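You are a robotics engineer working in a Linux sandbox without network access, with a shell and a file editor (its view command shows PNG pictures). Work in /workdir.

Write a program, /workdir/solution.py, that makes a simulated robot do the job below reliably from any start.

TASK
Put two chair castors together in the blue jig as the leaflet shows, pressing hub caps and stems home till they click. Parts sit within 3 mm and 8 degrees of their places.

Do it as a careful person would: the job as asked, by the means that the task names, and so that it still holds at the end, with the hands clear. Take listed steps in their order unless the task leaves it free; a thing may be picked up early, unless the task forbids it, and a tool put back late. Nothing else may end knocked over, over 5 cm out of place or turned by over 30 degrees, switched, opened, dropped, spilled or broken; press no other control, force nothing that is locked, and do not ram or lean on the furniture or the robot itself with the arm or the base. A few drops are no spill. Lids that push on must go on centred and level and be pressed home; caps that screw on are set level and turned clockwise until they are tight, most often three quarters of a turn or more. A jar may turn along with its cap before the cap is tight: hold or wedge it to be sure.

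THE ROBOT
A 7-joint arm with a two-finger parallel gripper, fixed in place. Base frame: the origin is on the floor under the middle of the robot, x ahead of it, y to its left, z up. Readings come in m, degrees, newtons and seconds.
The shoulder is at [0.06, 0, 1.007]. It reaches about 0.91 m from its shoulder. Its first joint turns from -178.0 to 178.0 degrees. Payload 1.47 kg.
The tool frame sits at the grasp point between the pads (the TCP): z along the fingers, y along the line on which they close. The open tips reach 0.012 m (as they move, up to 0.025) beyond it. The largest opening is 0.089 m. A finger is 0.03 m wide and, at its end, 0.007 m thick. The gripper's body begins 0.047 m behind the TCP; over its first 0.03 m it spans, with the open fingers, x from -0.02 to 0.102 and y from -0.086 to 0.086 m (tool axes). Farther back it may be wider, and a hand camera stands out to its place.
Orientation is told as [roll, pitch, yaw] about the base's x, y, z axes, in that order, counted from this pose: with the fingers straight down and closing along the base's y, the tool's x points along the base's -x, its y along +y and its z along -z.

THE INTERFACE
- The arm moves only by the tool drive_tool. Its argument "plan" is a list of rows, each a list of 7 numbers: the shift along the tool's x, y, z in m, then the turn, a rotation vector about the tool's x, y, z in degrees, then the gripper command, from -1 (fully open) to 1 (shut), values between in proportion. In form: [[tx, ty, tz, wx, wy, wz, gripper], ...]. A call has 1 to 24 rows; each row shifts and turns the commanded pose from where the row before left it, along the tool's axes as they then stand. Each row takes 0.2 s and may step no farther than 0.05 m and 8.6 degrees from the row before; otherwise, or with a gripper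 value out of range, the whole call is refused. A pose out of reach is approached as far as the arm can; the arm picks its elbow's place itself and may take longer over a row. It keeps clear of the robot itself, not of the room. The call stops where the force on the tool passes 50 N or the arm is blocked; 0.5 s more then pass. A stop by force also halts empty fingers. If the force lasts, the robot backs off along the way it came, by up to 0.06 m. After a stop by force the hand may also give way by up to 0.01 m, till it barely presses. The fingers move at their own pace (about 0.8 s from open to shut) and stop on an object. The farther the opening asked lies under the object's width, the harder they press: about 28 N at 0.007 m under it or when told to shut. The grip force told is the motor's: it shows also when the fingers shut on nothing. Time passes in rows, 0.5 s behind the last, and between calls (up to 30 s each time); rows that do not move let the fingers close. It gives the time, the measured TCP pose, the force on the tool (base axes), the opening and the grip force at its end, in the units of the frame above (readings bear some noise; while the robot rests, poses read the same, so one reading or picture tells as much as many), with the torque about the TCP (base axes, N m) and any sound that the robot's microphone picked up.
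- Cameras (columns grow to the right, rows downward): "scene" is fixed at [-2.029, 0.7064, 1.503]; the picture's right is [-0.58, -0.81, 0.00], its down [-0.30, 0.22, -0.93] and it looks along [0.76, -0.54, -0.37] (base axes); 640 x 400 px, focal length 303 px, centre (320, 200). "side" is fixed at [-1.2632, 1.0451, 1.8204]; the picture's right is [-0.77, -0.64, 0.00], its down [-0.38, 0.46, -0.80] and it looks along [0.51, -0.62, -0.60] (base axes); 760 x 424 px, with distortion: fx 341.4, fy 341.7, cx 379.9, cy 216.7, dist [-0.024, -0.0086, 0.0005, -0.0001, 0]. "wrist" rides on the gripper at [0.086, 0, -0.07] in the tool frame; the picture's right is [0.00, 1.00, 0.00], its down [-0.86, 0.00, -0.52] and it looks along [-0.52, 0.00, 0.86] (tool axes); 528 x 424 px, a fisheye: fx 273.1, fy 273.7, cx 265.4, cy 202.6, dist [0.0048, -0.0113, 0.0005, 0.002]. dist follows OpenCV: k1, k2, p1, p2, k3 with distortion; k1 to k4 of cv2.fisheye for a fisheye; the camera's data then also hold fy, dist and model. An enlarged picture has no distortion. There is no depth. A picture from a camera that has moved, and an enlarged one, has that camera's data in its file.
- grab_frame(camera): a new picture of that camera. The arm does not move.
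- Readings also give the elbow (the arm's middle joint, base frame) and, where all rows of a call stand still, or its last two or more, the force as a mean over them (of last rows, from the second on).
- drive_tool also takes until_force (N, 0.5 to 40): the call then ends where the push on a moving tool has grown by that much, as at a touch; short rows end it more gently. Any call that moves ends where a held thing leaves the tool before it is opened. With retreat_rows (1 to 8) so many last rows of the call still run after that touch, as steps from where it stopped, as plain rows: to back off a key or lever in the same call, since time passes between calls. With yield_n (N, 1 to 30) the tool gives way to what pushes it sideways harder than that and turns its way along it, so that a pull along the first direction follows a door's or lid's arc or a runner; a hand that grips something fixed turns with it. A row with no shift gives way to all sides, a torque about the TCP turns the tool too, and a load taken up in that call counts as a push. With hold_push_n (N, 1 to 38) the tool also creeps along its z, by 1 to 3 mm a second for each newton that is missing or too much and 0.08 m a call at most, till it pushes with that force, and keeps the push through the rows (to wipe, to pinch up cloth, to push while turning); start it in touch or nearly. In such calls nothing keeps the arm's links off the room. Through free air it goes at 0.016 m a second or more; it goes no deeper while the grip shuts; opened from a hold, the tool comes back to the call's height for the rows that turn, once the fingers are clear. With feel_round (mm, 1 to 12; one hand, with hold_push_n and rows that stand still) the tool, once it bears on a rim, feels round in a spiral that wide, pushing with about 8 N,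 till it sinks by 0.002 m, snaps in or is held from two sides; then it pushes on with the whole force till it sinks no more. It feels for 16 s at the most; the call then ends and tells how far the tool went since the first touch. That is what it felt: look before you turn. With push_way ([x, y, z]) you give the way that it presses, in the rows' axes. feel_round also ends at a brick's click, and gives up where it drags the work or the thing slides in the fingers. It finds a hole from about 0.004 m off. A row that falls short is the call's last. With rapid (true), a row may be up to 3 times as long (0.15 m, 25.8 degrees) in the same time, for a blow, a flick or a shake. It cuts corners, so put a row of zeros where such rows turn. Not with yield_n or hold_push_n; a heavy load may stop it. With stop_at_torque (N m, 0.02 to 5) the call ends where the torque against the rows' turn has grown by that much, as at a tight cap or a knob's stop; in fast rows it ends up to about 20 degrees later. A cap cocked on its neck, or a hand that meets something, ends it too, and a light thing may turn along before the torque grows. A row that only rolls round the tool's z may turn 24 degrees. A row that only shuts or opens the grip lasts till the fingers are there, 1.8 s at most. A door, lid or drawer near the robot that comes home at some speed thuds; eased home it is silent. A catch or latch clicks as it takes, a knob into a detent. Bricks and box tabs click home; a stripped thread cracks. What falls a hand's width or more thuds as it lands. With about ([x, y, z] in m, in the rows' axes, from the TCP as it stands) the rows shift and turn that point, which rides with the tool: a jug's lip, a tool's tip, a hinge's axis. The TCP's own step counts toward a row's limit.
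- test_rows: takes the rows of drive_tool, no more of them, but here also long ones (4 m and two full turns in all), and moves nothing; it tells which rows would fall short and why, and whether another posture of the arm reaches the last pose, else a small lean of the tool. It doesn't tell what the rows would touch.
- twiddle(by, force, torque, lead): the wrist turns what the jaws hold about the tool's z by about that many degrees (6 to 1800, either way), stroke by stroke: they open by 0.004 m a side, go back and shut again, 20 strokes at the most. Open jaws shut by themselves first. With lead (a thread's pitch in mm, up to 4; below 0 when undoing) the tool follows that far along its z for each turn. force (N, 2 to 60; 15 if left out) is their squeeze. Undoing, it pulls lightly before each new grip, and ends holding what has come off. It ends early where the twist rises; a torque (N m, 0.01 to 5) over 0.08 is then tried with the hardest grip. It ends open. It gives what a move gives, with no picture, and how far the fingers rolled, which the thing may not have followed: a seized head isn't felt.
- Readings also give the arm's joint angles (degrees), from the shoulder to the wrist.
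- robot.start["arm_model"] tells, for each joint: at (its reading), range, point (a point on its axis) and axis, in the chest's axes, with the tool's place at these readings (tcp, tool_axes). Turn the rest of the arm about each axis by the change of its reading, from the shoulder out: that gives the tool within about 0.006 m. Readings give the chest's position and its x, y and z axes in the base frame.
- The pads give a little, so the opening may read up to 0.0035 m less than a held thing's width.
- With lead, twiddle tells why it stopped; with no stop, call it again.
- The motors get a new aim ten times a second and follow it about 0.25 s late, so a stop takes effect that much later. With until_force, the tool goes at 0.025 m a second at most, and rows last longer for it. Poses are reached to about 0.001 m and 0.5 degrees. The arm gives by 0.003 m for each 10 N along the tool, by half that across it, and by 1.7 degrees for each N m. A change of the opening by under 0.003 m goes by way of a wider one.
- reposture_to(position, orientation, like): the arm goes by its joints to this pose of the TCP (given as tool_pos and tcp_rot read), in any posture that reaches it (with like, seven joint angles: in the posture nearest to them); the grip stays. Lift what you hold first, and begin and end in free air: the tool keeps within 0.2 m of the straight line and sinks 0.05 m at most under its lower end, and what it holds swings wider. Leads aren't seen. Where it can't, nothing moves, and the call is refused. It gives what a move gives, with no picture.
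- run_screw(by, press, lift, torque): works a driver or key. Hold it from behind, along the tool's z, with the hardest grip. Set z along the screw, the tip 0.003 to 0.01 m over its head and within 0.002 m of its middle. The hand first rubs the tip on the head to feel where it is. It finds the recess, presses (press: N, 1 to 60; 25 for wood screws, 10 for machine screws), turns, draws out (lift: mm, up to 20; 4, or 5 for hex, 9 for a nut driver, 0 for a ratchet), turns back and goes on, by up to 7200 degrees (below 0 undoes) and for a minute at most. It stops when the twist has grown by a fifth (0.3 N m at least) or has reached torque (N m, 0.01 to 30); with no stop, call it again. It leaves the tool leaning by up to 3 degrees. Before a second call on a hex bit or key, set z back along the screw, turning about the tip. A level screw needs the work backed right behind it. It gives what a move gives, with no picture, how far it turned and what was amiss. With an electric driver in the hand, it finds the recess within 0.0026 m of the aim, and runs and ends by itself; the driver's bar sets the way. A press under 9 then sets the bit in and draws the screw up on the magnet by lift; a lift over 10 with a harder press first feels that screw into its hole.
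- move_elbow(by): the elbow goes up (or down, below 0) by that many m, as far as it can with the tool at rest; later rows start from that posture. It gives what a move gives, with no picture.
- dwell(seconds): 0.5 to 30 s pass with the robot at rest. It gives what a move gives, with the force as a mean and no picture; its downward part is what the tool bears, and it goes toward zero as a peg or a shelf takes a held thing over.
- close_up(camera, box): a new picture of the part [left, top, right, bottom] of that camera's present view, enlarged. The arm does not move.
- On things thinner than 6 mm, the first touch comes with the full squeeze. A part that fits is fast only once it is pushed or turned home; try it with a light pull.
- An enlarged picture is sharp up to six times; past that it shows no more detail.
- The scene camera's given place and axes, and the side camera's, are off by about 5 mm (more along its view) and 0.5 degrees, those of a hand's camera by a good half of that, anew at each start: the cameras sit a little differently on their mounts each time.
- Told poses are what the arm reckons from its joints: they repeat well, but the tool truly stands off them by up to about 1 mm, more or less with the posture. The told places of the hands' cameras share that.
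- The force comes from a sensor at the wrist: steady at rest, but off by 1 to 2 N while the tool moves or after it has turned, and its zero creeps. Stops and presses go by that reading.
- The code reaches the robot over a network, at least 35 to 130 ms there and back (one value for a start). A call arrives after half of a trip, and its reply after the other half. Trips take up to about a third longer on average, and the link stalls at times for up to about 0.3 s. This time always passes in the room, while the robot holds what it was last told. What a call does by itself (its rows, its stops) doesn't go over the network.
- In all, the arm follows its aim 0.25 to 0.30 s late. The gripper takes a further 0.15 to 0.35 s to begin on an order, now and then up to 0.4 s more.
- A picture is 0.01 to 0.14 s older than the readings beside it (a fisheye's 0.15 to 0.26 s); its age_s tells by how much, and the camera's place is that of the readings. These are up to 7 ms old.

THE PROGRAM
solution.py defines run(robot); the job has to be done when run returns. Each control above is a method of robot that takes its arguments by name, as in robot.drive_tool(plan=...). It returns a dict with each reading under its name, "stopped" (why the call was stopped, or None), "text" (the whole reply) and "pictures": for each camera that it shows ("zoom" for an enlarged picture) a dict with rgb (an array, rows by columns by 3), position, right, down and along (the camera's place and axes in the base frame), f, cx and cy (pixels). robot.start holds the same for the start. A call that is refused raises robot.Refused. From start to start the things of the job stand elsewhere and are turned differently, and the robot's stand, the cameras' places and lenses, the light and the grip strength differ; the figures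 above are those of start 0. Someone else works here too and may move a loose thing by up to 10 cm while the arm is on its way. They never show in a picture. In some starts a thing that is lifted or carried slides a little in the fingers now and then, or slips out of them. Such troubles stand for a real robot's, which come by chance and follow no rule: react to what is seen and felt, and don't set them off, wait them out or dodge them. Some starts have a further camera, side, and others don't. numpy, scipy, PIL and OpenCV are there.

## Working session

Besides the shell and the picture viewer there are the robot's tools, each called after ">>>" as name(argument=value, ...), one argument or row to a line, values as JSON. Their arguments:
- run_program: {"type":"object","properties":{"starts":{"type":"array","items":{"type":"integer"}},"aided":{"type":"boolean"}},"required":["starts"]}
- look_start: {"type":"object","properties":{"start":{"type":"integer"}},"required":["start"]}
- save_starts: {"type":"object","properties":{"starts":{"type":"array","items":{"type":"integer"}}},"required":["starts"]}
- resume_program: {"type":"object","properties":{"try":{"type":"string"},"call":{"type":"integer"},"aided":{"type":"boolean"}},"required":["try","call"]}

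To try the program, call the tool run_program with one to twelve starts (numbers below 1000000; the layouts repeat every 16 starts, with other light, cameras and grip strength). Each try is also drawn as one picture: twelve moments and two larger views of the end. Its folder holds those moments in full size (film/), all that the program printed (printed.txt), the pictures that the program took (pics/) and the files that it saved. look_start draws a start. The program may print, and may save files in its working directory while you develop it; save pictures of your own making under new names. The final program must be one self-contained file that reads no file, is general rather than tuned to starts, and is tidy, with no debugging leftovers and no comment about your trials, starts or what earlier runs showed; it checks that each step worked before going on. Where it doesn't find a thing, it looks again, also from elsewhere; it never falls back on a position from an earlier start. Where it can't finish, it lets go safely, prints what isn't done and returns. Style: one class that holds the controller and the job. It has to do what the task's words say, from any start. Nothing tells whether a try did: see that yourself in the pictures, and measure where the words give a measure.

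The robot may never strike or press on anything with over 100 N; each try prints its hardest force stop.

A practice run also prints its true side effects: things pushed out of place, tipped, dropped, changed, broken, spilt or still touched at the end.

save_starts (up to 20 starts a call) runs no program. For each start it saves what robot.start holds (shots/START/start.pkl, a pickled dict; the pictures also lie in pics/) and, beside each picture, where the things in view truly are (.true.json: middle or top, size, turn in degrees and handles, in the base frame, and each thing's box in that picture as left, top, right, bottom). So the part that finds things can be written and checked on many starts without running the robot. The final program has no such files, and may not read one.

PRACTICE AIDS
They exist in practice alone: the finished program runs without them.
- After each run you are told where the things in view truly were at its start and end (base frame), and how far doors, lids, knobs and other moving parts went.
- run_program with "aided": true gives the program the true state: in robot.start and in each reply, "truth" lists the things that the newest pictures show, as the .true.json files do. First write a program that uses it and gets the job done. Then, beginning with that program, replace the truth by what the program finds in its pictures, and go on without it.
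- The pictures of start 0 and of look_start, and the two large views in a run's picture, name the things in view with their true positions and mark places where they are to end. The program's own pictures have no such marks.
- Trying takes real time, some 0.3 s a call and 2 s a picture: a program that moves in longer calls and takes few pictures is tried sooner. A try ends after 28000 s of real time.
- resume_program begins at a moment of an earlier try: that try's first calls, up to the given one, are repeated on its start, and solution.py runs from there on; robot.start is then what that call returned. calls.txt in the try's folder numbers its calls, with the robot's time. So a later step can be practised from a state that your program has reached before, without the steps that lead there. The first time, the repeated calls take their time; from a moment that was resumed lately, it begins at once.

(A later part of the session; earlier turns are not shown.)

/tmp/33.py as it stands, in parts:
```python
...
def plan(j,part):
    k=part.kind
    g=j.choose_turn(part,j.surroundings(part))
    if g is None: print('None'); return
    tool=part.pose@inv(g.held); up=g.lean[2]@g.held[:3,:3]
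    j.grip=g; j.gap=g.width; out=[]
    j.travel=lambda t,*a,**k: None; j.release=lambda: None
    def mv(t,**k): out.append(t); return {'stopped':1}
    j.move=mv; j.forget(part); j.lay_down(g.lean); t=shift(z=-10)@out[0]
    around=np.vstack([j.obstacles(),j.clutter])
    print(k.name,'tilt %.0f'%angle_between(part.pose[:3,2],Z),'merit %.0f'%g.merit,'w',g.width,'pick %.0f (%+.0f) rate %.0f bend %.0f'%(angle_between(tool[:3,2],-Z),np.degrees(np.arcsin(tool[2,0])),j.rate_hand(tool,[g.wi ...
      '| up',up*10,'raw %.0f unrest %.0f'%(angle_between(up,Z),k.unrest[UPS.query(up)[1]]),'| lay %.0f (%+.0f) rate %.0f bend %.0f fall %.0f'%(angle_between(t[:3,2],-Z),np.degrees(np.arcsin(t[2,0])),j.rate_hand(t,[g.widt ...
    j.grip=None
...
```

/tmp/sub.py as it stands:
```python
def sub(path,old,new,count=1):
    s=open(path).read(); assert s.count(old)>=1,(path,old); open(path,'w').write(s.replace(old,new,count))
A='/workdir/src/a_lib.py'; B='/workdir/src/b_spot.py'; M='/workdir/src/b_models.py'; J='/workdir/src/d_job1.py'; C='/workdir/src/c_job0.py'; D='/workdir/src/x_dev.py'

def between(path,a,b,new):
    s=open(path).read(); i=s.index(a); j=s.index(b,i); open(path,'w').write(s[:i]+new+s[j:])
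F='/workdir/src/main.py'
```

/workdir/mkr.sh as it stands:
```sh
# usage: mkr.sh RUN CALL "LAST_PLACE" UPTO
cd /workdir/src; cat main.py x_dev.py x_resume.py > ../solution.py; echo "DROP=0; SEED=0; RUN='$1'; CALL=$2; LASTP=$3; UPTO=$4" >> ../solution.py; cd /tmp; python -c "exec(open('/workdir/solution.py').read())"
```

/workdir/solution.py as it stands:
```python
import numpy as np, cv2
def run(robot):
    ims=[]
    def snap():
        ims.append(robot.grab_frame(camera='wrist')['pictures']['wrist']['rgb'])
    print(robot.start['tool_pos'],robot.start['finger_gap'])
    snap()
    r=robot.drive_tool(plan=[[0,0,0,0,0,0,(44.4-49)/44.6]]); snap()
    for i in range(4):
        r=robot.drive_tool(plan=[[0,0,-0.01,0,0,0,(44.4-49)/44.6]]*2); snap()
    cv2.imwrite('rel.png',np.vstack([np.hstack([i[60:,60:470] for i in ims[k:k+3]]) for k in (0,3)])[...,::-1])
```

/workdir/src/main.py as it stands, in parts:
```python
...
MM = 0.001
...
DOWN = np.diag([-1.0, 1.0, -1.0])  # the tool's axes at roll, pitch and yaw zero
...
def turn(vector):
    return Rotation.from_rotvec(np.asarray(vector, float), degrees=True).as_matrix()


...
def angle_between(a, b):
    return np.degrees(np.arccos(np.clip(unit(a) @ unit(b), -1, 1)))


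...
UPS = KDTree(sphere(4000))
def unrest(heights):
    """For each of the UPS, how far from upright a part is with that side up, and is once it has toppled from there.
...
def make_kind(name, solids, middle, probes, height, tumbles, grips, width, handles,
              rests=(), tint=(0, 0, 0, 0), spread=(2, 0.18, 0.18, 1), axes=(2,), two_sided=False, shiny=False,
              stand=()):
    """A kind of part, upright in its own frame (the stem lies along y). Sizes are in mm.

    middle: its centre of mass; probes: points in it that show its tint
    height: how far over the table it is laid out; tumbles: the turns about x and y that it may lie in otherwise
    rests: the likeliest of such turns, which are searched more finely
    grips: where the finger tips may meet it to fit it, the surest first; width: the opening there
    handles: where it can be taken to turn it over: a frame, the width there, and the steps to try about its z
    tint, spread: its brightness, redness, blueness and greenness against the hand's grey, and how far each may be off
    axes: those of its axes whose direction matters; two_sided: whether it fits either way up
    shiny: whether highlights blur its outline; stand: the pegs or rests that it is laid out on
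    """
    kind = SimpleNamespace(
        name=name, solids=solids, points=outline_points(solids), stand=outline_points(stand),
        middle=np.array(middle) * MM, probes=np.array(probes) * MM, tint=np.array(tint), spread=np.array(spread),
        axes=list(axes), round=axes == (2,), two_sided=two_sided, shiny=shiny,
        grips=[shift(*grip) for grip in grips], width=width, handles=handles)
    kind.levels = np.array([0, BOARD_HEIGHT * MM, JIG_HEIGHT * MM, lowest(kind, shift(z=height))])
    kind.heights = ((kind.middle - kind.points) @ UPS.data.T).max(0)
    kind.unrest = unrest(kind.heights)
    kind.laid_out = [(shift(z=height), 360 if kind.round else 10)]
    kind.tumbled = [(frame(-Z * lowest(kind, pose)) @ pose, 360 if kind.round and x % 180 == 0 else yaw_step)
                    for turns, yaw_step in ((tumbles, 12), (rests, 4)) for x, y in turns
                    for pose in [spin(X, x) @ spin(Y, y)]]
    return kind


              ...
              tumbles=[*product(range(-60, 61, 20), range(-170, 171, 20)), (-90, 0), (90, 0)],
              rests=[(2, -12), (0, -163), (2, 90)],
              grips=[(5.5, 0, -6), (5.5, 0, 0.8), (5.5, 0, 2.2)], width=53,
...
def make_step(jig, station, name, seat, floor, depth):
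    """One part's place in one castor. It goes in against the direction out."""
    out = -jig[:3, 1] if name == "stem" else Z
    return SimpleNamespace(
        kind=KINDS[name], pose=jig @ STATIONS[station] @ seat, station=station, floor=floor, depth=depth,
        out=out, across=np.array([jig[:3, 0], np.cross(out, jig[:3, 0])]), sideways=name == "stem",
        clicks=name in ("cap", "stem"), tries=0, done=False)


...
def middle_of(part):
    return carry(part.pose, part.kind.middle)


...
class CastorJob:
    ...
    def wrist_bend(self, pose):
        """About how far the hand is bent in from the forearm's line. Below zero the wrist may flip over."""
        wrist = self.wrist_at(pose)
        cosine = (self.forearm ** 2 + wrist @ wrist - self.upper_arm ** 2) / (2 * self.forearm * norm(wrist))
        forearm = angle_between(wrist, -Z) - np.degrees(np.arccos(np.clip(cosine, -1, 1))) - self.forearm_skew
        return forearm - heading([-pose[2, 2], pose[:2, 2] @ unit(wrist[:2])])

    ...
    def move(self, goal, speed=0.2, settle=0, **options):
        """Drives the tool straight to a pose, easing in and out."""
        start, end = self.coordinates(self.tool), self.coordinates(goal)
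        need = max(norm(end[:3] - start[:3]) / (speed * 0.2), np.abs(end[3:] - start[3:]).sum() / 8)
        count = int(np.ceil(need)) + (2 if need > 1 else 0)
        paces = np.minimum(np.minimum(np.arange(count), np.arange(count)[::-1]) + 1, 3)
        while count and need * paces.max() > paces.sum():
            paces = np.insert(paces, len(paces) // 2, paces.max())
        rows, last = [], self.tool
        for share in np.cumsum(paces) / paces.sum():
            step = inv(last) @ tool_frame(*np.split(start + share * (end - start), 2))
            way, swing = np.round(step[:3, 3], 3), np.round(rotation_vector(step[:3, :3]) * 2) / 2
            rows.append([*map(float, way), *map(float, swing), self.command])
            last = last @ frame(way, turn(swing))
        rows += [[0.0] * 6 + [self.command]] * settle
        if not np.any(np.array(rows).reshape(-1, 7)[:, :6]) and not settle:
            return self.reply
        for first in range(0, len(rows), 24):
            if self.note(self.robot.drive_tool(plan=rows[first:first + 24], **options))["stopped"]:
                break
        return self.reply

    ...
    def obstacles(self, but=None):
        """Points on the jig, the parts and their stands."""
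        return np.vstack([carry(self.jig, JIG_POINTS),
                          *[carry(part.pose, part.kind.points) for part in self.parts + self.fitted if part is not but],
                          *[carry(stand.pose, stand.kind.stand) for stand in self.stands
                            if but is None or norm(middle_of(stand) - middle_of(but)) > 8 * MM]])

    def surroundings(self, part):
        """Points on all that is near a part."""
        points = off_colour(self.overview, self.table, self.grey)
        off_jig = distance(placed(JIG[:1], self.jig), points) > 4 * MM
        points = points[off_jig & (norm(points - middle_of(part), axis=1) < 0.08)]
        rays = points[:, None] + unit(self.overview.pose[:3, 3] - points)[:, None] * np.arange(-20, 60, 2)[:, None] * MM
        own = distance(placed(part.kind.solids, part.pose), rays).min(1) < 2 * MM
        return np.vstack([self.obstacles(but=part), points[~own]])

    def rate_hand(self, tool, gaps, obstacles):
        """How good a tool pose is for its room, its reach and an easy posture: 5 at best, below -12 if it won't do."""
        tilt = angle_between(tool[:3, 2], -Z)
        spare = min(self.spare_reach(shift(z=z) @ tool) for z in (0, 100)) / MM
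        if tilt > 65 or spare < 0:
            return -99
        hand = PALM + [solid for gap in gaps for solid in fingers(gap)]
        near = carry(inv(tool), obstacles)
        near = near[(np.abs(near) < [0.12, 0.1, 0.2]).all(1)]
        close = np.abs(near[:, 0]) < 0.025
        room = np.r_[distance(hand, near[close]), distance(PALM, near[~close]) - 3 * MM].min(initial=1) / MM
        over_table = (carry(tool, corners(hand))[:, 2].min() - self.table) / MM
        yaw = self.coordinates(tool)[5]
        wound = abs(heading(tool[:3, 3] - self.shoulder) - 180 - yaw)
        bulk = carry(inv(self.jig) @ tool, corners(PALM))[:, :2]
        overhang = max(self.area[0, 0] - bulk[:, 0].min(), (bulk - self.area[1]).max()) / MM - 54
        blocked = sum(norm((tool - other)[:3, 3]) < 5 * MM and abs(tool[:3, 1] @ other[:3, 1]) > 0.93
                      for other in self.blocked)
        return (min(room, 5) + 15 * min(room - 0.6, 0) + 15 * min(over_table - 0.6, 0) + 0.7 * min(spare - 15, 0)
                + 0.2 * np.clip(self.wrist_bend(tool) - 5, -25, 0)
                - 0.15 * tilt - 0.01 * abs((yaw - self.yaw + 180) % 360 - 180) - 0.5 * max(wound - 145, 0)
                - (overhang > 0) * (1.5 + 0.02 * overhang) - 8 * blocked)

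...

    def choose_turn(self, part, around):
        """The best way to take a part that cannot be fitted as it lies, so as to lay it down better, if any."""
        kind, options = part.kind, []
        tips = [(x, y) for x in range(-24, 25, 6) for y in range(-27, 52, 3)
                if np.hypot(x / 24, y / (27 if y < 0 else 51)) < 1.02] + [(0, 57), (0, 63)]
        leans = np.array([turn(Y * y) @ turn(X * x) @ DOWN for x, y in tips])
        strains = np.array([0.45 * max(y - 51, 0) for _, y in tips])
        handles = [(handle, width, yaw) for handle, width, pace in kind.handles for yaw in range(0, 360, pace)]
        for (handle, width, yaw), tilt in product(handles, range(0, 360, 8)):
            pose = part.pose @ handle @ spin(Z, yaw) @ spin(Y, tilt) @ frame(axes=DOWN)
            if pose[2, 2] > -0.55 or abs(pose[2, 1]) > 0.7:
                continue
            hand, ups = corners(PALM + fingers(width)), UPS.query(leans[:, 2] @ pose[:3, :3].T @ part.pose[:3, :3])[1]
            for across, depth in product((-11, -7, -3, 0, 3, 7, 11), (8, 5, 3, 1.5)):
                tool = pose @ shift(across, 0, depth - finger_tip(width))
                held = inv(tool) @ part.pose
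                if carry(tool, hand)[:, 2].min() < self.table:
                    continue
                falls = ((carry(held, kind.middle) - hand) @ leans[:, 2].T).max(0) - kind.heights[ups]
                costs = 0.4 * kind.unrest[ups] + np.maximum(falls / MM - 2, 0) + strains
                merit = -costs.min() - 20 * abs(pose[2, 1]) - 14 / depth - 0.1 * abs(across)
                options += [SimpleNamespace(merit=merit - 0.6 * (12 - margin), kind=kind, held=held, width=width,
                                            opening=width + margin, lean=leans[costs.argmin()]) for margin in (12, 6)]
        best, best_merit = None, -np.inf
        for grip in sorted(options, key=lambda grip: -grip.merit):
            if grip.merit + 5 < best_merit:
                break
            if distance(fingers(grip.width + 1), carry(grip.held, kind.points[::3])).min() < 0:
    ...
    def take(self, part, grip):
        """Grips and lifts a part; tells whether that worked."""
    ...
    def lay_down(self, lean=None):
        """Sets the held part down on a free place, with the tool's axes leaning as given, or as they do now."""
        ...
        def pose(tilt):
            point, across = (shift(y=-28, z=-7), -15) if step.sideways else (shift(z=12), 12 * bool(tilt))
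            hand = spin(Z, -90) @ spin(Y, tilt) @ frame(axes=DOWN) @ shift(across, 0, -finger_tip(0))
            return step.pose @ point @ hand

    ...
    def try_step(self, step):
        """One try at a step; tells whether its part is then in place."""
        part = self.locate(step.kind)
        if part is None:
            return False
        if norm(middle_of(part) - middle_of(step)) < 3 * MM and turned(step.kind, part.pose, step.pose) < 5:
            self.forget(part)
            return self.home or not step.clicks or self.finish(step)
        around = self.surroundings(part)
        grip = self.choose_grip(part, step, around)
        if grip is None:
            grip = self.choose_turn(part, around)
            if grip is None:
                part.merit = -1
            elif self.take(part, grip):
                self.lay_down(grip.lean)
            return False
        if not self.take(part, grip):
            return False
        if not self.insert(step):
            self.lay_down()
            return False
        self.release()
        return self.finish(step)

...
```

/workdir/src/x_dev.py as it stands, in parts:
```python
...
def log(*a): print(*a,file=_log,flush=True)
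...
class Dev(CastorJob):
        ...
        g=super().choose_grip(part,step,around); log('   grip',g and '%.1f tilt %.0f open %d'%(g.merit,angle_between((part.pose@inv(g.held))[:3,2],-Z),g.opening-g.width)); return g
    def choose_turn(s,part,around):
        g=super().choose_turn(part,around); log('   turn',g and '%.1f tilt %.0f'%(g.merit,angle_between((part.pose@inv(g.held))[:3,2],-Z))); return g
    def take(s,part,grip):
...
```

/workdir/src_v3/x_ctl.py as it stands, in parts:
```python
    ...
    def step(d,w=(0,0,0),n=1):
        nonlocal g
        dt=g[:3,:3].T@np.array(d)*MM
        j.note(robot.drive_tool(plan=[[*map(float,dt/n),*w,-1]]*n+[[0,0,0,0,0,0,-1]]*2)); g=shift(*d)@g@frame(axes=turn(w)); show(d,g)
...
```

View /workdir/runs/032_start226/rel.png

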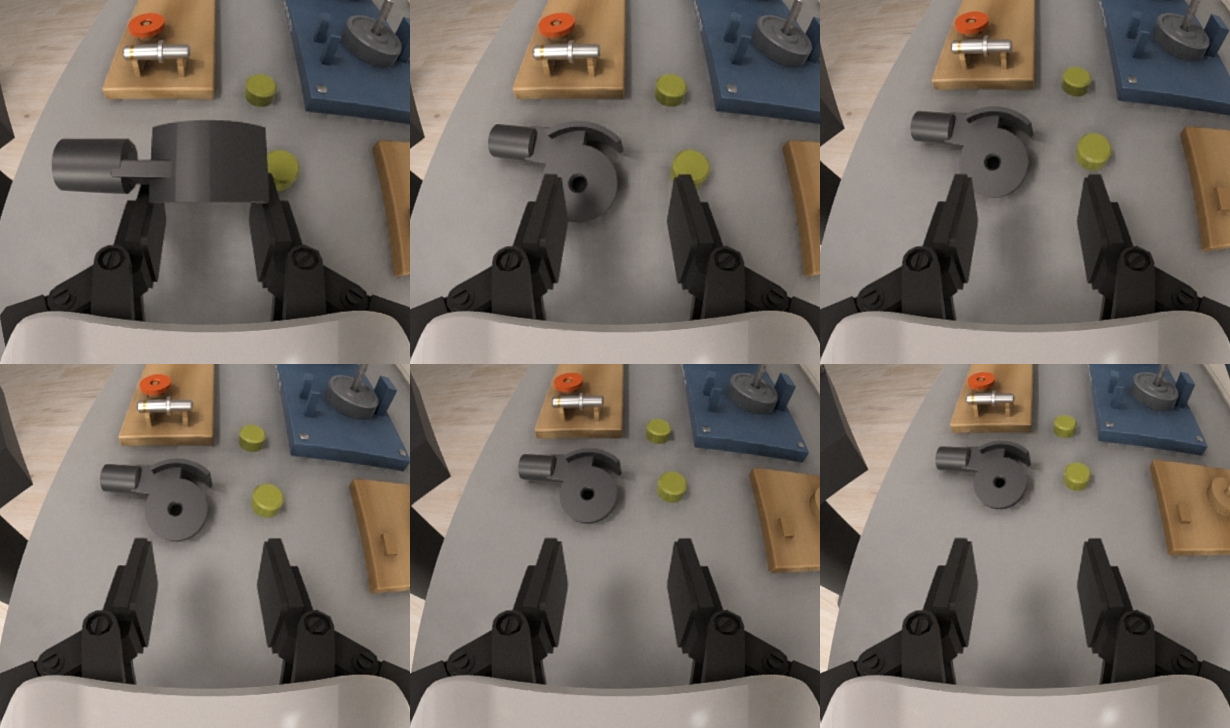

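```bash
cd /workdir && python - <<'E'
exec(open('/tmp/sub.py').read())
sub(F,'''              rests=(), tint=(0, 0, 0, 0), spread=(2, 0.18, 0.18, 1), axes=(2,), two_sided=False, shiny=False,
              stand=()):''','''              rests=(), not_up=(0, 0, 0), tint=(0, 0, 0, 0), spread=(2, 0.18, 0.18, 1), axes=(2,), two_sided=False,
              shiny=False, stand=()):''')
sub(F,'''    tint, spread: its brightness''','''    not_up: the side that must not be up as it is let go, since it would then fall on a finger
    tint, spread: its brightness''')
sub(F,"    kind.unrest = unrest(kind.heights)\n","    kind.unrest = unrest(kind.heights) + 100 * (UPS.data @ not_up > 0.7)\n")
sub(F,"rests=[(2, -12), (0, -163), (2, 90)],","rests=[(2, -12), (0, -163), (2, 90)], not_up=X,")
sub(F,'''clicks=name in ("cap", "stem"), tries=0, done=False)''','''clicks=name in ("cap", "stem"), tries=0, ups=[], done=False)''')
between(F,"    def choose_turn(self, part, around):","        handles = [(handle",'''    def choose_turn(self, part, step, around):
        """The best way to take a part that cannot be fitted as it lies, so as to lay it down better, if any.

        It shuns the slants at which the step's part has been let go already."""
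        kind, options = part.kind, []
        tips = [(x, y) for x in range(-24, 25, 6) for y in range(-27, 52, 3)
                if np.hypot(x / 24, y / (27 if y < 0 else 51)) < 1.02] + [(0, y) for y in (-39, -33, 57, 63)]
        leans = np.array([turn(Y * y) @ turn(X * x) @ DOWN for x, y in tips])
        strains = np.array([0.45 * max(-27 - y, y - 51, 0) for _, y in tips])
        slants = 0.4 * kind.unrest + 8 * sum(angle_between(UPS.data, up) < 10 for up in step.ups if up[2] < 0.97)
''')
sub(F,"costs = 0.4 * kind.unrest[ups] + np.maximum(falls / MM - 2, 0) + strains","costs = slants[ups] + strains + np.maximum(falls / MM - 2, 0)")
sub(F,"grip = self.choose_turn(part, around)","grip = self.choose_turn(part, step, around)")
sub(F,'''            elif self.take(part, grip):
                self.lay_down(grip.lean)''','''            elif self.take(part, grip):
                step.ups.append(grip.lean[2] @ grip.held[:3, :3])
                self.lay_down(grip.lean)''')
sub(D,'''def choose_turn(s,part,around):
        g=super().choose_turn(part,around); log('   turn',g and '%.1f tilt %.0f'%(g.merit,angle_between((part.pose@inv(g.held))[:3,2],-Z))); return g''',
'''def choose_turn(s,part,step,around):
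        g=super().choose_turn(part,step,around); log('   turn',g and '%.1f tilt %.0f lay %.0f up %s'%(g.merit,angle_between((part.pose@inv(g.held))[:3,2],-Z),angle_between(g.lean[:,2],-Z),np.round(g.lean[2]@g.held[:3,:3]*100))); return g''')
sub('/tmp/33.py',"j.choose_turn(part,j.sur","j.choose_turn(part,SimpleNamespace(ups=[]),j.sur")
E
export OMP_NUM_THREADS=1 OPENBLAS_NUM_THREADS=1; time python /tmp/33.py "[('028_start226',[218,355,382,412,442]),('028_start231',[222,308,338]),('030_start226',[445,483,525]),('031_start226',[599]),('021_start11',[273,303]),('021_start9',[120,150])]"
```

```text
start226 218 body tilt 131 merit -25 w 42 pick 27 (-27) rate -0 bend 20 | up [-7.71  2.07  6.02] raw 53 unrest 57 | lay 51 (+51) rate -4 bend 55 fall 1
start226 355 body tilt 137 merit -49 w 21 pick 41 (+41) rate -9 bend 101 | up [3.61 9.31 0.54] raw 87 unrest 111 | lay 25 (-18) rate -13 bend 58 fall 1
start226 382 body tilt 162 merit -58 w 21 pick 40 (-40) rate -4 bend 83 | up [-0.49 -9.82  1.84] raw 79 unrest 114 | lay 63 (+63) rate -5 bend 41 fall 1
start226 412 body tilt 162 merit -56 w 21 pick 54 (+54) rate -8 bend -56 | up [-0.32  9.93  1.18] raw 83 unrest 115 | lay 39 (-39) rate -6 bend 20 fall 2
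start226 442 body tilt 162 merit -48 w 21 pick 40 (-40) rate -17 bend -36 | up [-0.67  9.66  2.5 ] raw 76 unrest 86 | lay 63 (+63) rate -9 bend 35 fall 7
start231 222 body tilt 162 merit -62 w 21 pick 56 (+56) rate -10 bend -41 | up [ 0.14 -9.99 -0.51] raw 93 unrest 139 | lay 33 (-33) rate -1 bend 36 fall 1
start231 308 body tilt 162 merit -48 w 21 pick 40 (-40) rate -2 bend 12 | up [-0.67  9.66  2.5 ] raw 76 unrest 86 | lay 63 (+63) rate -8 bend 107 fall 7
start231 338 body tilt 162 merit -48 w 21 pick 40 (-40) rate -16 bend -25 | up [-0.67  9.66  2.5 ] raw 76 unrest 86 | lay 63 (+63) rate -8 bend 107 fall 7
start226 445 body tilt 162 merit -57 w 21 pick 32 (-32) rate -0 bend 69 | up [-0.32  9.93  1.18] raw 83 unrest 115 | lay 63 (+63) rate -9 bend 35 fall 4
start226 483 body tilt 162 merit -57 w 21 pick 32 (-32) rate -2 bend 69 | up [-0.32  9.93  1.18] raw 83 unrest 115 | lay 63 (+63) rate -9 bend 35 fall 4
start226 525 body tilt 90 merit -8 w 42 pick 34 (-34) rate -4 bend 41 | up [-1.39 -0.    9.9 ] raw 8 unrest 12 | lay 48 (+48) rate -3 bend 25 fall 1
start226 599 body tilt 172 merit -54 w 21 pick 31 (-30) rate 0 bend 68 | up [0.   9.93 1.22] raw 83 unrest 105 | lay 63 (+63) rate -10 bend 66 fall 4
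start11 273 body tilt 132 merit -49 w 21 pick 33 (+32) rate -6 bend 69 | up [1.6  9.82 1.02] raw 84 unrest 99 | lay 27 (-24) rate 0 bend 41 fall 1
start11 303 body tilt 162 merit -56 w 21 pick 56 (+56) rate -8 bend -84 | up [-0.32  9.93  1.18] raw 83 unrest 115 | lay 39 (-39) rate -18 bend -42 fall 2
start9 120 axle tilt 98 merit -27 w 8 pick 10 (-10) rate -4 bend 68 | up [ 0.   -4.23  9.06] raw 25 unrest 45 | lay 63 (+63) rate -6 bend 17 fall 1
start9 150 axle tilt 97 merit -12 w 8 pick 25 (-25) rate -5 bend -4 | up [-0.   -1.56  9.88] raw 9 unrest 7 | lay 63 (+63) rate -6 bend 17 fall 1
real	0m44.018s
user	0m42.588s
sys	0m0.483s
```

```bash
cd /workdir && awk '$1>=221 && $1<=235 || $1>=280 && $1<=290' runs/028_start231/spy.txt | sed 's/drive_tool//; s/{.until_force.: /uf/' | cut -c1-200; grep -c . runs/028_start231/calls.txt
```

```text
221  4 {} t 437.3 [0.5641, 0.4889, 0.8721] [4.8, 1.2, -60.1] F [0.3, -1.0, 0.2] gap 0.0887 J [42.4, 49.5, 3.1, 60.8, -2.7, 64.8, -74.5]   
223  24 {} t 447.1 [0.563, 0.478, 0.8717] [4.5, -7.1, -111.1] F [0.2, -0.6, -0.2] gap 0.0799 J [47.1, 71.6, -6.6, 19.2, -0.7, 93.9, -24.4] SHORT  
224  15 {} t 447.9 [0.5624, 0.4775, 0.8714] [4.4, -7.3, -112.1] F [-0.5, -0.5, 0.2] gap 0.0799 J [47.2, 70.7, -6.6, 21.0, -0.6, 93.4, -23.5] SHORT  
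225  24 {} t 449.2 [0.5585, 0.4714, 0.87] [4.2, -8.1, -118.6] F [-0.5, -0.5, 0.0] gap 0.0799 J [47.2, 68.4, -6.6, 25.3, -0.3, 93.0, -17.3] SHORT  
226  10 {} t 450.0 [0.5568, 0.4709, 0.8698] [3.7, -8.1, -119.5] F [-0.4, -0.5, 0.0] gap 0.0799 J [47.0, 68.0, -6.4, 26.0, 0.1, 92.9, -16.5] SHORT  
228  1 {} t 451.8 [0.5571, 0.4709, 0.8699] [3.7, -8.1, -119.4] F [-0.5, -0.5, -0.2] gap 0.0324 J [47.0, 68.1, -6.4, 25.8, 0.1, 92.9, -16.6]   
229  24 {} t 453.1 [0.5546, 0.467, 0.8671] [3.7, -8.8, -124.6] F [-0.4, -0.4, -0.2] gap 0.0324 J [46.6, 70.5, -6.9, 21.6, 1.1, 95.9, -11.8] SHORT  
230  7 {} t 453.9 [0.5538, 0.4666, 0.8671] [3.2, -8.8, -125.0] F [-0.7, -0.3, 0.1] gap 0.0324 J [46.3, 70.7, -6.6, 21.3, 1.4, 96.2, -11.4] SHORT  
231  24 uf5} t 454.9 [0.5522, 0.465, 0.8648] [3.2, -9.2, -127.0] F [0.2, 0.1, -0.2] gap 0.0324 J [46.3, 70.5, -6.7, 21.9, 1.7, 96.3, -9.6] SHORT  
232  6 uf5} t 455.8 [0.5514, 0.4643, 0.8647] [2.7, -9.3, -128.0] F [-0.3, -0.2, 0.2] gap 0.0324 J [46.0, 70.7, -6.5, 21.4, 2.1, 96.9, -8.7] SHORT  
233  1 {} t 456.6 [0.5514, 0.4642, 0.8648] [2.7, -9.3, -128.0] F [0.0, 0.0, 0.1] gap 0.0324 J [46.0, 70.7, -6.5, 21.4, 2.1, 96.9, -8.8]   
234  1 {} t 458.1 [0.5499, 0.4627, 0.8755] [2.7, -9.3, -128.0] F [-0.2, -0.1, 0.0] gap 0.0887 J [46.0, 69.8, -6.5, 21.4, 2.0, 97.8, -8.8] SHORT  
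235  5 {} t 459.7 [0.5621, 0.441, 0.8872] [-0.2, -0.2, -134.5] F [-0.1, 0.0, 0.3] gap 0.0887 J [43.4, 45.2, -3.6, 64.5, 2.9, 70.6, -5.6]   
280  19 {} t 614.1 [0.5601, 0.4349, 0.8689] [-3.9, 48.3, -132.6] F [1.0, 0.7, -0.2] gap 0.0799 J [4.5, 38.2, 47.5, 115.1, 45.8, -17.6, -66.3]   
281 move_elbow 0 {} t 615.3 [0.5601, 0.4349, 0.8691] [-3.7, 48.3, -132.5] F [1.0, 0.5, -0.3] gap 0.0799 J [6.8, 36.0, 41.8, 117.8, 30.5, -16.5, -49.8]   
282  3 {} t 616.5 [0.5607, 0.4341, 0.8464] [-4.5, 48.2, -132.6] F [1.3, 0.1, -0.2] gap 0.0799 J [5.0, 40.4, 43.5, 117.6, 27.7, -18.8, -50.4]   
284  1 {} t 618.4 [0.5606, 0.4341, 0.8463] [-4.5, 48.2, -132.6] F [1.3, 0.3, -0.4] gap 0.0328 J [5.0, 40.4, 43.5, 117.6, 27.7, -18.8, -50.4]   
285  5 {} t 620.0 [0.5589, 0.4361, 0.799] [-3.7, 48.2, -132.5] F [1.3, 0.3, -0.2] gap 0.0328 J [6.4, 48.5, 42.5, 116.0, 24.0, -24.9, -50.9]   
286  10 uf5} t 622.7 [0.5568, 0.4362, 0.7599] [-3.7, 48.3, -132.5] F [-0.1, -0.4, -0.1] gap 0.0328 J [6.7, 55.3, 41.9, 114.3, 20.0, -28.8, -51.0]   
287  1 {} t 623.9 [0.5565, 0.4364, 0.7598] [-3.7, 48.3, -132.4] F [0.0, -0.1, 0.0] gap 0.0203 J [6.8, 55.4, 41.9, 114.3, 19.9, -28.8, -51.0]   
288  4 {} t 625.3 [0.557, 0.437, 0.7722] [-3.7, 48.2, -132.5] F [-0.1, -0.1, -0.2] gap 0.0203 J [6.9, 53.1, 41.9, 114.9, 21.1, -27.6, -50.6]   
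289  4 {} t 627.5 [0.5566, 0.437, 0.8039] [-3.7, 48.2, -132.4] F [0.0, 0.3, -0.3] gap 0.0203 J [6.9, 47.3, 41.9, 116.6, 23.5, -24.5, -49.4]   
290  6 {} t 629.3 [0.5501, 0.4154, 0.8044] [-3.8, 36.9, -118.9] F [-0.5, -0.3, 0.1] gap 0.0203 J [6.9, 38.7, 35.1, 114.6, 20.5, 1.5, -53.0]   
687
```

```bash
cd /workdir && python - <<'E'
exec(open('/tmp/sub.py').read())
sub(F,"+ 0.2 * np.clip(self.wrist_bend(tool) - 5, -25, 0)","+ np.interp(self.wrist_bend(tool), [-90, -40, -20, 5], [-25, -5, -5, 0])")
sub(F,'''        """Points on all that is near a part."""''','''        """Points on all that is round a part: from the latest picture close by, from the survey farther off."""''')
sub(F,'''        return np.vstack([self.obstacles(but=part), points[~own]])''','''        farther = np.abs(norm(self.clutter - middle_of(part), axis=1) - 0.15) < 0.07
        return np.vstack([self.obstacles(but=part), points[~own], self.clutter[farther]])''')
E
export OMP_NUM_THREADS=1 OPENBLAS_NUM_THREADS=1; time python /tmp/33.py "[('028_start226',[382,412,442]),('028_start231',[222,308,338]),('021_start11',[303]),('021_start9',[120,150])]"; bash mkr.sh 028_start226 399 "(220,-100,0)" 6
```

```text
start226 382 body tilt 162 merit -63 w 21 pick 32 (-32) rate -2 bend 72 | up [ 0.14 -9.99 -0.51] raw 93 unrest 139 | lay 57 (+57) rate -4 bend 33 fall 1
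start226 412 body tilt 162 merit -67 w 21 pick 26 (-26) rate -2 bend 72 | up [ 0.23 -9.96 -0.84] raw 95 unrest 143 | lay 63 (+63) rate -5 bend 40 fall 1
start226 442 body tilt 162 merit -67 w 21 pick 24 (-24) rate -2 bend 64 | up [ 0.23 -9.96 -0.84] raw 95 unrest 143 | lay 63 (+63) rate -5 bend 40 fall 1
start231 222 body tilt 162 merit -62 w 21 pick 56 (+56) rate -10 bend -41 | up [ 0.14 -9.99 -0.51] raw 93 unrest 139 | lay 33 (-33) rate -1 bend 36 fall 1
start231 308 body tilt 162 merit -48 w 21 pick 40 (-40) rate -2 bend 12 | up [-0.67  9.66  2.5 ] raw 76 unrest 86 | lay 63 (+63) rate -8 bend 107 fall 7
start231 338 body tilt 162 merit -67 w 21 pick 24 (-24) rate -2 bend 76 | up [ 0.23 -9.96 -0.84] raw 95 unrest 143 | lay 63 (+63) rate -5 bend 44 fall 1
start11 303 body tilt 162 merit -63 w 21 pick 32 (-32) rate -2 bend 72 | up [ 0.14 -9.99 -0.51] raw 93 unrest 139 | lay 57 (+57) rate -4 bend 22 fall 1
start9 120 axle tilt 98 merit -27 w 8 pick 10 (-10) rate -4 bend 68 | up [ 0.   -4.23  9.06] raw 25 unrest 45 | lay 63 (+63) rate -6 bend 17 fall 1
start9 150 axle tilt 97 merit -12 w 8 pick 25 (-25) rate -5 bend -4 | up [-0.   -1.56  9.88] raw 9 unrest 7 | lay 63 (+63) rate -6 bend 17 fall 1
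real	0m19.305s
user	0m18.846s
sys	0m0.248s
```

>>> resume_program(
  try="028_start226",
  call=399,
)

```text
start 226: the program ran to its end; ended at 1325 s after 104 calls; force stops 0; side effects: none; picture: runs/033_start226/film.png
truly, at the start (base frame, m): castor axle middle [0.231, 0.708, 0.759], turned 75.0 degrees; grey castor wheel middle [0.06, 0.552, 0.739], turned -45.0 degrees; grey castor wheel middle [-0.02, 0.585, 0.739], turned -148.0 degrees; castor body middle [0.107, 0.656, 0.757], turned -18.0 degrees; brake disc middle [0.121, 0.453, 0.752], turned -42.0 degrees; castor axle middle [0.244, 0.467, 0.759], turned -60.0 degrees; grey castor wheel middle [0.343, 0.224, 0.739], turned 7.0 degrees; grey castor wheel middle [0.444, 0.302, 0.739], turned -120.0 degrees; castor body middle [0.464, 0.434, 0.757], turned -43.0 degrees; brake disc middle [0.214, 0.371, 0.752], turned -42.0 degrees; hub cap middle [0.365, 0.363, 0.736], turned -46.0 degrees; castor stem middle [0.1, 0.494, 0.758], turned -42.0 degrees; hub cap middle [0.315, 0.4, 0.736], turned 167.0 degrees; castor stem middle [0.256, 0.354, 0.758], turned -42.0 degrees; castor parts board middle [0.178, 0.424, 0.743], turned -42.0 degrees
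truly, at the end (base frame, m): castor axle middle [0.345, 0.515, 0.771], turned 75.0 degrees; grey castor wheel middle [0.06, 0.552, 0.739], turned -45.0 degrees; grey castor wheel middle [-0.02, 0.585, 0.739], turned -148.0 degrees; castor body middle [0.336, 0.498, 0.769], turned -45.0 degrees; brake disc middle [0.121, 0.453, 0.752], turned -42.0 degrees; castor axle middle [0.26, 0.6, 0.771], turned -60.0 degrees; grey castor wheel middle [0.345, 0.514, 0.755], turned -74.0 degrees; grey castor wheel middle [0.26, 0.6, 0.755], turned 148.0 degrees; castor body middle [0.251, 0.583, 0.769], turned -45.0 degrees; brake disc middle [0.214, 0.371, 0.752], turned -42.0 degrees; hub cap middle [0.365, 0.363, 0.736], turned -46.0 degrees; castor stem middle [0.1, 0.494, 0.758], turned -42.0 degrees; hub cap middle [0.315, 0.4, 0.736], turned 167.0 degrees; castor stem middle [0.256, 0.354, 0.758], turned -42.0 degrees; castor parts board middle [0.178, 0.424, 0.743], turned -42.0 degrees; body rest middle [0.468, 0.438, 0.745], turned -43.0 degrees
truly, parts that move: kit box inner wall turns from 90 (shut) to 0 (open) degrees: 0 at the start, 0 to 0 on the way, 0 at the end
Both castors are put together, with caps and stems clicked home.
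[0, 0, 0, 0, 0, 3]
```

```bash
cd /workdir && grep -v confirm runs/033_start226/log.txt | cut -c1-150; cp src/main.py src_v3/main_033.py; bash mkr.sh 028_start231 200 "(-17,18,0)" 5
```

```text
body 1 t=963 call 399
   examine body [ 210.1 -108.8   -3.9] merit 0.91>0.84 tilt 162 low 0.0
   seek body found 74s
   grip None
   turn -66.9 tilt 24 lay 63 up [   2. -100.   -8.]
   take True gap 20.3
   laid down [ 180.  -140.    23.4]
body 2 t=1080 call 431
   examine body [ 171.6 -129.6    5. ] merit 0.88>0.91 tilt 90 low 0.0
   seek body found 68s
   grip None
   turn -4.8 tilt 36 lay 51 up [ -0.  -5. 100.]
   take True gap 21.3
   laid down [ 200.  -140.    -1.1]
body 3 t=1194 call 461
   examine body [ 214.7 -123.8  -11.2] merit 0.79>0.81 tilt 12 low 0.0
   seek body found 74s
   grip 0.0 tilt 12 open 12
   take True gap 53.2
   hold [-0.6 -0.1  0.2] [ 0.1 -1.1 -0.9] q 0.75 gap 53.2
   left 0.6 of 36 [0.0, 0.0, -0.3]
   proud 0.3 [-0.5  0.4  0.3] m 0.77
```

>>> resume_program(
  try="028_start231",
  call=200,
)

```text
start 231: the program ran to its end; ended at 354 s after 33 calls; force stops 0; side effects: none; picture: runs/034_start231/film.png
truly, at the start (base frame, m): castor axle middle [0.28, 0.566, 0.759], turned -173.0 degrees; grey castor wheel middle [0.193, 0.582, 0.739], turned -65.0 degrees; grey castor wheel middle [0.085, 0.597, 0.739], turned 154.0 degrees; castor body middle [0.257, 0.667, 0.757], turned -50.0 degrees; brake disc middle [0.272, 0.459, 0.752], turned -45.0 degrees; castor axle middle [0.231, 0.431, 0.759], turned 68.0 degrees; grey castor wheel middle [0.472, 0.293, 0.739], turned 46.0 degrees; grey castor wheel middle [0.538, 0.21, 0.739], turned -86.0 degrees; castor body middle [0.639, 0.394, 0.757], turned -34.0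 degrees; brake disc middle [0.36, 0.371, 0.752], turned -45.0 degrees; hub cap middle [0.34, 0.725, 0.736], turned -89.0 degrees; castor stem middle [0.253, 0.501, 0.758], turned -45.0 degrees; hub cap middle [0.405, 0.417, 0.742], turned 148.0 degrees; castor stem middle [0.402, 0.352, 0.758], turned -45.0 degrees; phone middle [0.165, 0.803, 0.812], turned 45.0 degrees; display tablet middle [0.131, 0.836, 0.811], turned 45.0 degrees
truly, at the end (base frame, m): castor axle middle [0.487, 0.515, 0.771], turned 96.0 degrees; grey castor wheel middle [0.193, 0.582, 0.739], turned -65.0 degrees; grey castor wheel middle [0.085, 0.597, 0.739], turned 154.0 degrees; castor body middle [0.393, 0.582, 0.769], turned -46.0 degrees; brake disc middle [0.272, 0.459, 0.752], turned -45.0 degrees; castor axle middle [0.402, 0.599, 0.771], turned -22.0 degrees; grey castor wheel middle [0.486, 0.515, 0.755], turned 46.0 degrees; grey castor wheel middle [0.402, 0.599, 0.755], turned -175.0 degrees; castor body middle [0.593, 0.462, 0.738], turned 141.0 degrees; brake disc middle [0.36, 0.371, 0.752], turned -45.0 degrees; hub cap middle [0.34, 0.725, 0.736], turned -89.0 degrees; castor stem middle [0.253, 0.501, 0.758], turned -45.0 degrees; hub cap middle [0.405, 0.417, 0.742], turned 148.0 degrees; castor stem middle [0.402, 0.352, 0.758], turned -45.0 degrees; castor parts board middle [0.327, 0.426, 0.743], turned -45.0 degrees; body rest middle [0.261, 0.671, 0.745], turned -50.0 degrees
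Both castors are put together, with caps and stems clicked home.
[0, 0, 0, 0, 1]
```

```bash
cd /workdir && bash mkr.sh 028_start231 200 "(-17,18,0)" 6
```

```text
(no output)
```

>>> resume_program(
  try="028_start231",
  call=200,
)

```text
start 231: the program ran to its end; ended at 1015 s after 221 calls; force stops 0; side effects: none; picture: runs/035_start231/film.png
truly, at the start (base frame, m): castor axle middle [0.28, 0.566, 0.759], turned -173.0 degrees; grey castor wheel middle [0.193, 0.582, 0.739], turned -65.0 degrees; grey castor wheel middle [0.085, 0.597, 0.739], turned 154.0 degrees; castor body middle [0.257, 0.667, 0.757], turned -50.0 degrees; brake disc middle [0.272, 0.459, 0.752], turned -45.0 degrees; castor axle middle [0.231, 0.431, 0.759], turned 68.0 degrees; grey castor wheel middle [0.472, 0.293, 0.739], turned 46.0 degrees; grey castor wheel middle [0.538, 0.21, 0.739], turned -86.0 degrees; castor body middle [0.639, 0.394, 0.757], turned -34.0 degrees; brake disc middle [0.36, 0.371, 0.752], turned -45.0 degrees; hub cap middle [0.34, 0.725, 0.736], turned -89.0 degrees; castor stem middle [0.253, 0.501, 0.758], turned -45.0 degrees; hub cap middle [0.405, 0.417, 0.742], turned 148.0 degrees; castor stem middle [0.402, 0.352, 0.758], turned -45.0 degrees; phone middle [0.165, 0.803, 0.812], turned 45.0 degrees; display tablet middle [0.131, 0.836, 0.811], turned 45.0 degrees
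truly, at the end (base frame, m): castor axle middle [0.486, 0.515, 0.771], turned 95.0 degrees; grey castor wheel middle [0.193, 0.582, 0.739], turned -65.0 degrees; grey castor wheel middle [0.085, 0.597, 0.739], turned 154.0 degrees; castor body middle [0.478, 0.498, 0.769], turned -44.0 degrees; brake disc middle [0.272, 0.459, 0.752], turned -45.0 degrees; castor axle middle [0.402, 0.599, 0.771], turned -22.0 degrees; grey castor wheel middle [0.486, 0.515, 0.755], turned 46.0 degrees; grey castor wheel middle [0.402, 0.599, 0.755], turned -175.0 degrees; castor body middle [0.393, 0.582, 0.769], turned -45.0 degrees; brake disc middle [0.36, 0.371, 0.752], turned -45.0 degrees; hub cap middle [0.34, 0.725, 0.736], turned -89.0 degrees; castor stem middle [0.253, 0.501, 0.758], turned -45.0 degrees; hub cap middle [0.405, 0.417, 0.742], turned 148.0 degrees; castor stem middle [0.401, 0.352, 0.758], turned -46.0 degrees; castor parts board middle [0.327, 0.426, 0.743], turned -45.0 degrees; body rest middle [0.641, 0.399, 0.745], turned -33.0 degrees
Both castors are put together, with caps and stems clicked home.
[0, 0, 0, 0, 7, 1]
```

```bash
cd /workdir && bash mkr.sh 028_start234 233 "(180,-180,0)" 6
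```

```text
(no output)
```

>>> resume_program(
  try="028_start234",
  call=233,
)

```text
start 234: the program ran to its end; ended at 592 s after 69 calls; force stops 0; side effects: none; picture: runs/036_start234/film.png
truly, at the start (base frame, m): castor axle middle [0.185, 0.696, 0.759], turned 106.0 degrees; grey castor wheel middle [0.124, 0.476, 0.739], turned -24.0 degrees; grey castor wheel middle [0.134, 0.593, 0.739], turned -18.0 degrees; castor body middle [0.28, 0.675, 0.757], turned -44.0 degrees; brake disc middle [0.237, 0.424, 0.752], turned -45.0 degrees; castor axle middle [0.334, 0.231, 0.759], turned -76.0 degrees; grey castor wheel middle [0.442, 0.29, 0.739], turned -133.0 degrees; grey castor wheel middle [0.5, 0.242, 0.739], turned 54.0 degrees; castor body middle [0.561, 0.371, 0.757], turned -56.0 degrees; brake disc middle [0.325, 0.336, 0.752], turned -45.0 degrees; hub cap middle [0.206, 0.616, 0.736], turned 55.0 degrees; castor stem middle [0.218, 0.465, 0.758], turned -45.0 degrees; hub cap middle [0.206, 0.384, 0.736], turned 57.0 degrees; castor stem middle [0.366, 0.317, 0.758], turned -45.0 degrees; stylus box middle [0.559, 0.139, 0.738], turned -45.0 degrees; battery middle [0.603, 0.08, 0.739], turned -45.0 degrees
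truly, at the end (base frame, m): castor axle middle [0.367, 0.565, 0.771], turned 108.0 degrees; grey castor wheel middle [0.124, 0.476, 0.739], turned -24.0 degrees; grey castor wheel middle [0.134, 0.593, 0.739], turned -18.0 degrees; castor body middle [0.358, 0.548, 0.769], turned -45.0 degrees; brake disc middle [0.237, 0.424, 0.752], turned -45.0 degrees; castor axle middle [0.451, 0.48, 0.771], turned -165.0 degrees; grey castor wheel middle [0.452, 0.48, 0.755], turned -133.0 degrees; grey castor wheel middle [0.367, 0.565, 0.755], turned 57.0 degrees; castor body middle [0.442, 0.463, 0.769], turned -44.0 degrees; brake disc middle [0.324, 0.336, 0.752], turned -45.0 degrees; hub cap middle [0.206, 0.616, 0.736], turned 55.0 degrees; castor stem middle [0.218, 0.465, 0.758], turned -45.0 degrees; hub cap middle [0.206, 0.384, 0.736], turned 57.0 degrees; castor stem middle [0.366, 0.317, 0.758], turned -45.0 degrees; castor parts board middle [0.292, 0.391, 0.743], turned -45.0 degrees; body rest middle [0.565, 0.374, 0.745], turned -56.0 degrees
Both castors are put together, with caps and stems clicked home.
[0, 0, 0, 0, 1, 1]
```

```bash
cd /workdir && for r in runs/03[5-6]_*; do echo $r; grep -v confirm $r/log.txt | cut -c1-150; done
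```

```text
runs/035_start231
body 1 t=306 call 200
   examine body [-224.6  -25.3    6.5] merit 0.45>0.80 tilt 0 low 14.5
   examine body [167.7  67.   -3.9] merit 0.76>0.69 tilt 162 low 0.0
   seek body found 142s
   grip None
   turn -61.9 tilt 56 lay 33 up [   1. -100.   -5.]
   take True gap 20.3
   laid down [ 220.  -120.    23.2]
body 2 t=496 call 243
   examine body [ 218.2 -105.6    5. ] merit 0.89>0.93 tilt 90 low 0.0
   seek body found 55s
   grip None
   turn -4.9 tilt 36 lay 51 up [ -0.  -5. 100.]
   take True gap 20.9
   laid down [ 220.  -140.    -1.1]
body 3 t=595 call 271
   examine body [ 233.1 -125.1  -11.2] merit 0.82>0.82 tilt 12 low 0.0
   seek body found 65s
   grip -0.0 tilt 15 open 12
   take True gap 53.3
      ! 300 stopped in row 7: the held thing left the tool; the commanded pose is   
   DROPPED [120.7 -75.2  67. ] gap 1.3
body 4 t=696 call 301
   examine body [138.3 -76.  -11.4] merit 0.73>0.73 tilt 12 low 0.0
   seek body found 68s
   grip None
   turn -7.8 tilt 12 lay 0 up [ -0.   0. 100.]
   take True gap 7.6
   laid down [ 240. -140.   -3.]
body 5 t=804 call 327
   examine body [ 228.8 -121.9  -11.5] merit 0.91>0.79 tilt 12 low 0.0
   seek body found 59s
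   grip -2.1 tilt 22 open 12
   take False gap 65.2
body 6 t=889 call 349
body 7 t=894 call 353
   examine body [ 177.3 -111.7  -11.5] merit 0.59>0.78 tilt 12 low 0.0
   grip -2.8 tilt 22 open 12
   take True gap 53.3
   hold [-1.4 -0.1  0.3] [ 0.4 -0.6 -1.3] q 0.74 gap 53.3
   left 0.5 of 36 [0.1, -0.1, -0.4]
   proud 0.5 [0.6 0.5 0.5] m 0.80
body 1 t=968 call 388
   grip 8.4 tilt 3 open 12
   take True gap 53.3
   hold [-0.5 -0.1  0.6] [ 0.3  0.  -0.4] q 0.80 gap 53.3
   left 6.3 of 36 [0.6, 0.0, -0.1]
   proud 0.3 [-0.7  0.5  0.3] m 0.80
runs/036_start234
body 1 t=435 call 233
   examine body [ 170.7 -161.5  -11.6] merit 0.76>0.74 tilt 12 low 0.0
   seek body found 61s
   grip -3.4 tilt 12 open 12
   take True gap 53.1
   hold [-1.8 -0.2  0.8] [ 0.1 -0.1 -1.3] q 0.75 gap 53.1
   left -0.3 of 36 [-0.1, 0.0, -0.5]
   proud 0.1 [-0.4  0.9  0.1] m 0.78
body 1 t=547 call 271
   grip 6.4 tilt 3 open 12
   take True gap 53.1
   hold [-1.4 -0.1  0.8] [ 0.4  0.2 -0.4] q 0.71 gap 53.1
   left 6.2 of 36 [0.2, 0.0, -0.4]
   proud 0.2 [-0.6  0.7  0.2] m 0.78
```

```bash
cd /workdir && awk '$1>=287 && $1<=301 || $1>=339 && $1<=350' runs/035_start231/spy.txt | sed 's/drive_tool//; s/{.until_force.: /uf/; s/J \[.*\]//' | cut -c1-160; grep -A3 "grip -2.1" runs/035_start231/log.txt
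```

```text
287 move_elbow 0 {} t 673.8 [0.5323, 0.3032, 0.8704] [11.5, 9.7, 141.4] F [-0.4, 0.4, 0.7] gap 0.0799    
288  3 {} t 675.0 [0.532, 0.3029, 0.8484] [12.1, 9.7, 141.0] F [-0.7, 0.3, 0.8] gap 0.0799    
290  1 {} t 676.7 [0.5318, 0.3029, 0.8485] [12.0, 9.7, 140.7] F [-0.4, 0.4, 0.8] gap 0.0648    
291  5 {} t 678.3 [0.5262, 0.2957, 0.8005] [12.1, 9.7, 140.7] F [-0.4, 0.5, 0.7] gap 0.0648    
292  10 uf5} t 681.0 [0.5208, 0.2895, 0.762] [11.6, 9.7, 140.7] F [0.3, 0.0, -0.2] gap 0.0648    
293  9 uf2.5} t 683.1 [0.5208, 0.2905, 0.7594] [11.6, 9.6, 140.7] F [-0.4, -0.7, 1.2] gap 0.0648    stopped in row 8: the force on the tool changed by as much a
294  5 {} t 684.8 [0.5201, 0.2911, 0.7612] [11.7, 9.7, 140.7] F [0.4, -0.3, 0.0] gap 0.0648    
295  1 {} t 686.7 [0.5204, 0.2911, 0.7617] [11.6, 9.7, 140.7] F [-0.5, -0.3, 2.3] gap 0.0533    
296  4 {} t 688.1 [0.5205, 0.2916, 0.7732] [11.6, 9.7, 140.7] F [-0.1, -0.2, -0.5] gap 0.0533    
297  1 {} t 689.2 [0.5199, 0.2911, 0.7854] [11.6, 9.7, 140.7] F [0.0, -0.2, -0.1] gap 0.0533    
298  5 {} t 690.8 [0.5033, 0.3408, 0.7866] [9.7, 9.4, 153.8] F [0.1, 0.2, -0.4] gap 0.0533    
299  4 {} t 692.2 [0.5022, 0.3403, 0.8119] [10.0, 9.4, 154.6] F [0.1, -0.2, -0.5] gap 0.0533    
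300  9 {} t 694.1 [0.4764, 0.4043, 0.8135] [7.2, 8.3, 171.8] F [-0.8, 0.0, -0.3] gap 0.0013    stopped in row 7: the held thing left the tool; the commanded pos
301 dwell 0 {} t 695.7 [0.4777, 0.4026, 0.8134] [7.3, 8.4, 171.6] F [0.1, 0.2, -0.1] gap 0.0    
339  16 {} t 872.6 [0.51, 0.3099, 0.8682] [12.7, 18.2, -139.1] F [-0.1, -0.3, -0.4] gap 0.0796    
340  3 {} t 873.9 [0.5097, 0.31, 0.8497] [12.7, 18.2, -139.0] F [0.1, -0.3, -0.3] gap 0.0796    
342  1 {} t 875.5 [0.5098, 0.3101, 0.8499] [12.7, 18.2, -139.0] F [-0.1, -0.1, -0.5] gap 0.0648    
343  5 {} t 877.2 [0.5161, 0.3038, 0.8023] [12.6, 18.6, -139.6] F [0.0, -0.2, -0.3] gap 0.0648    
344  11 uf5} t 880.0 [0.521, 0.2946, 0.7625] [12.8, 17.8, -139.0] F [0.0, 0.0, -0.2] gap 0.0648    
345  9 uf2.5} t 881.5 [0.521, 0.2946, 0.7611] [12.7, 17.8, -139.0] F [0.2, -0.5, 1.4] gap 0.0648    stopped in row 5: the force on the tool changed by as much a
346  5 {} t 883.1 [0.5197, 0.2955, 0.7636] [12.8, 17.8, -139.0] F [-0.1, -0.1, -0.1] gap 0.0648    
347  1 {} t 885.1 [0.5237, 0.2985, 0.7729] [12.6, 18.4, -139.1] F [0.7, -0.3, 13.8] gap 0.0076    
348  1 {} t 887.2 [0.5245, 0.2987, 0.7742] [12.6, 18.7, -139.0] F [0.2, 0.1, 2.7] gap 0.0655    
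349  6 {} t 889.0 [0.5106, 0.3089, 0.8378] [12.6, 18.0, -139.1] F [-0.1, -0.1, 0.0] gap 0.0652    
350  4 {} t 890.5 [0.5116, 0.3095, 0.8864] [12.6, 18.1, -139.0] F [0.0, 0.1, 0.0] gap 0.0887    
   grip -2.1 tilt 22 open 12
   confirm body [ 228.7 -121.8  -11.5] q 0.82
   take False gap 65.2
body 6 t=889 call 349
```

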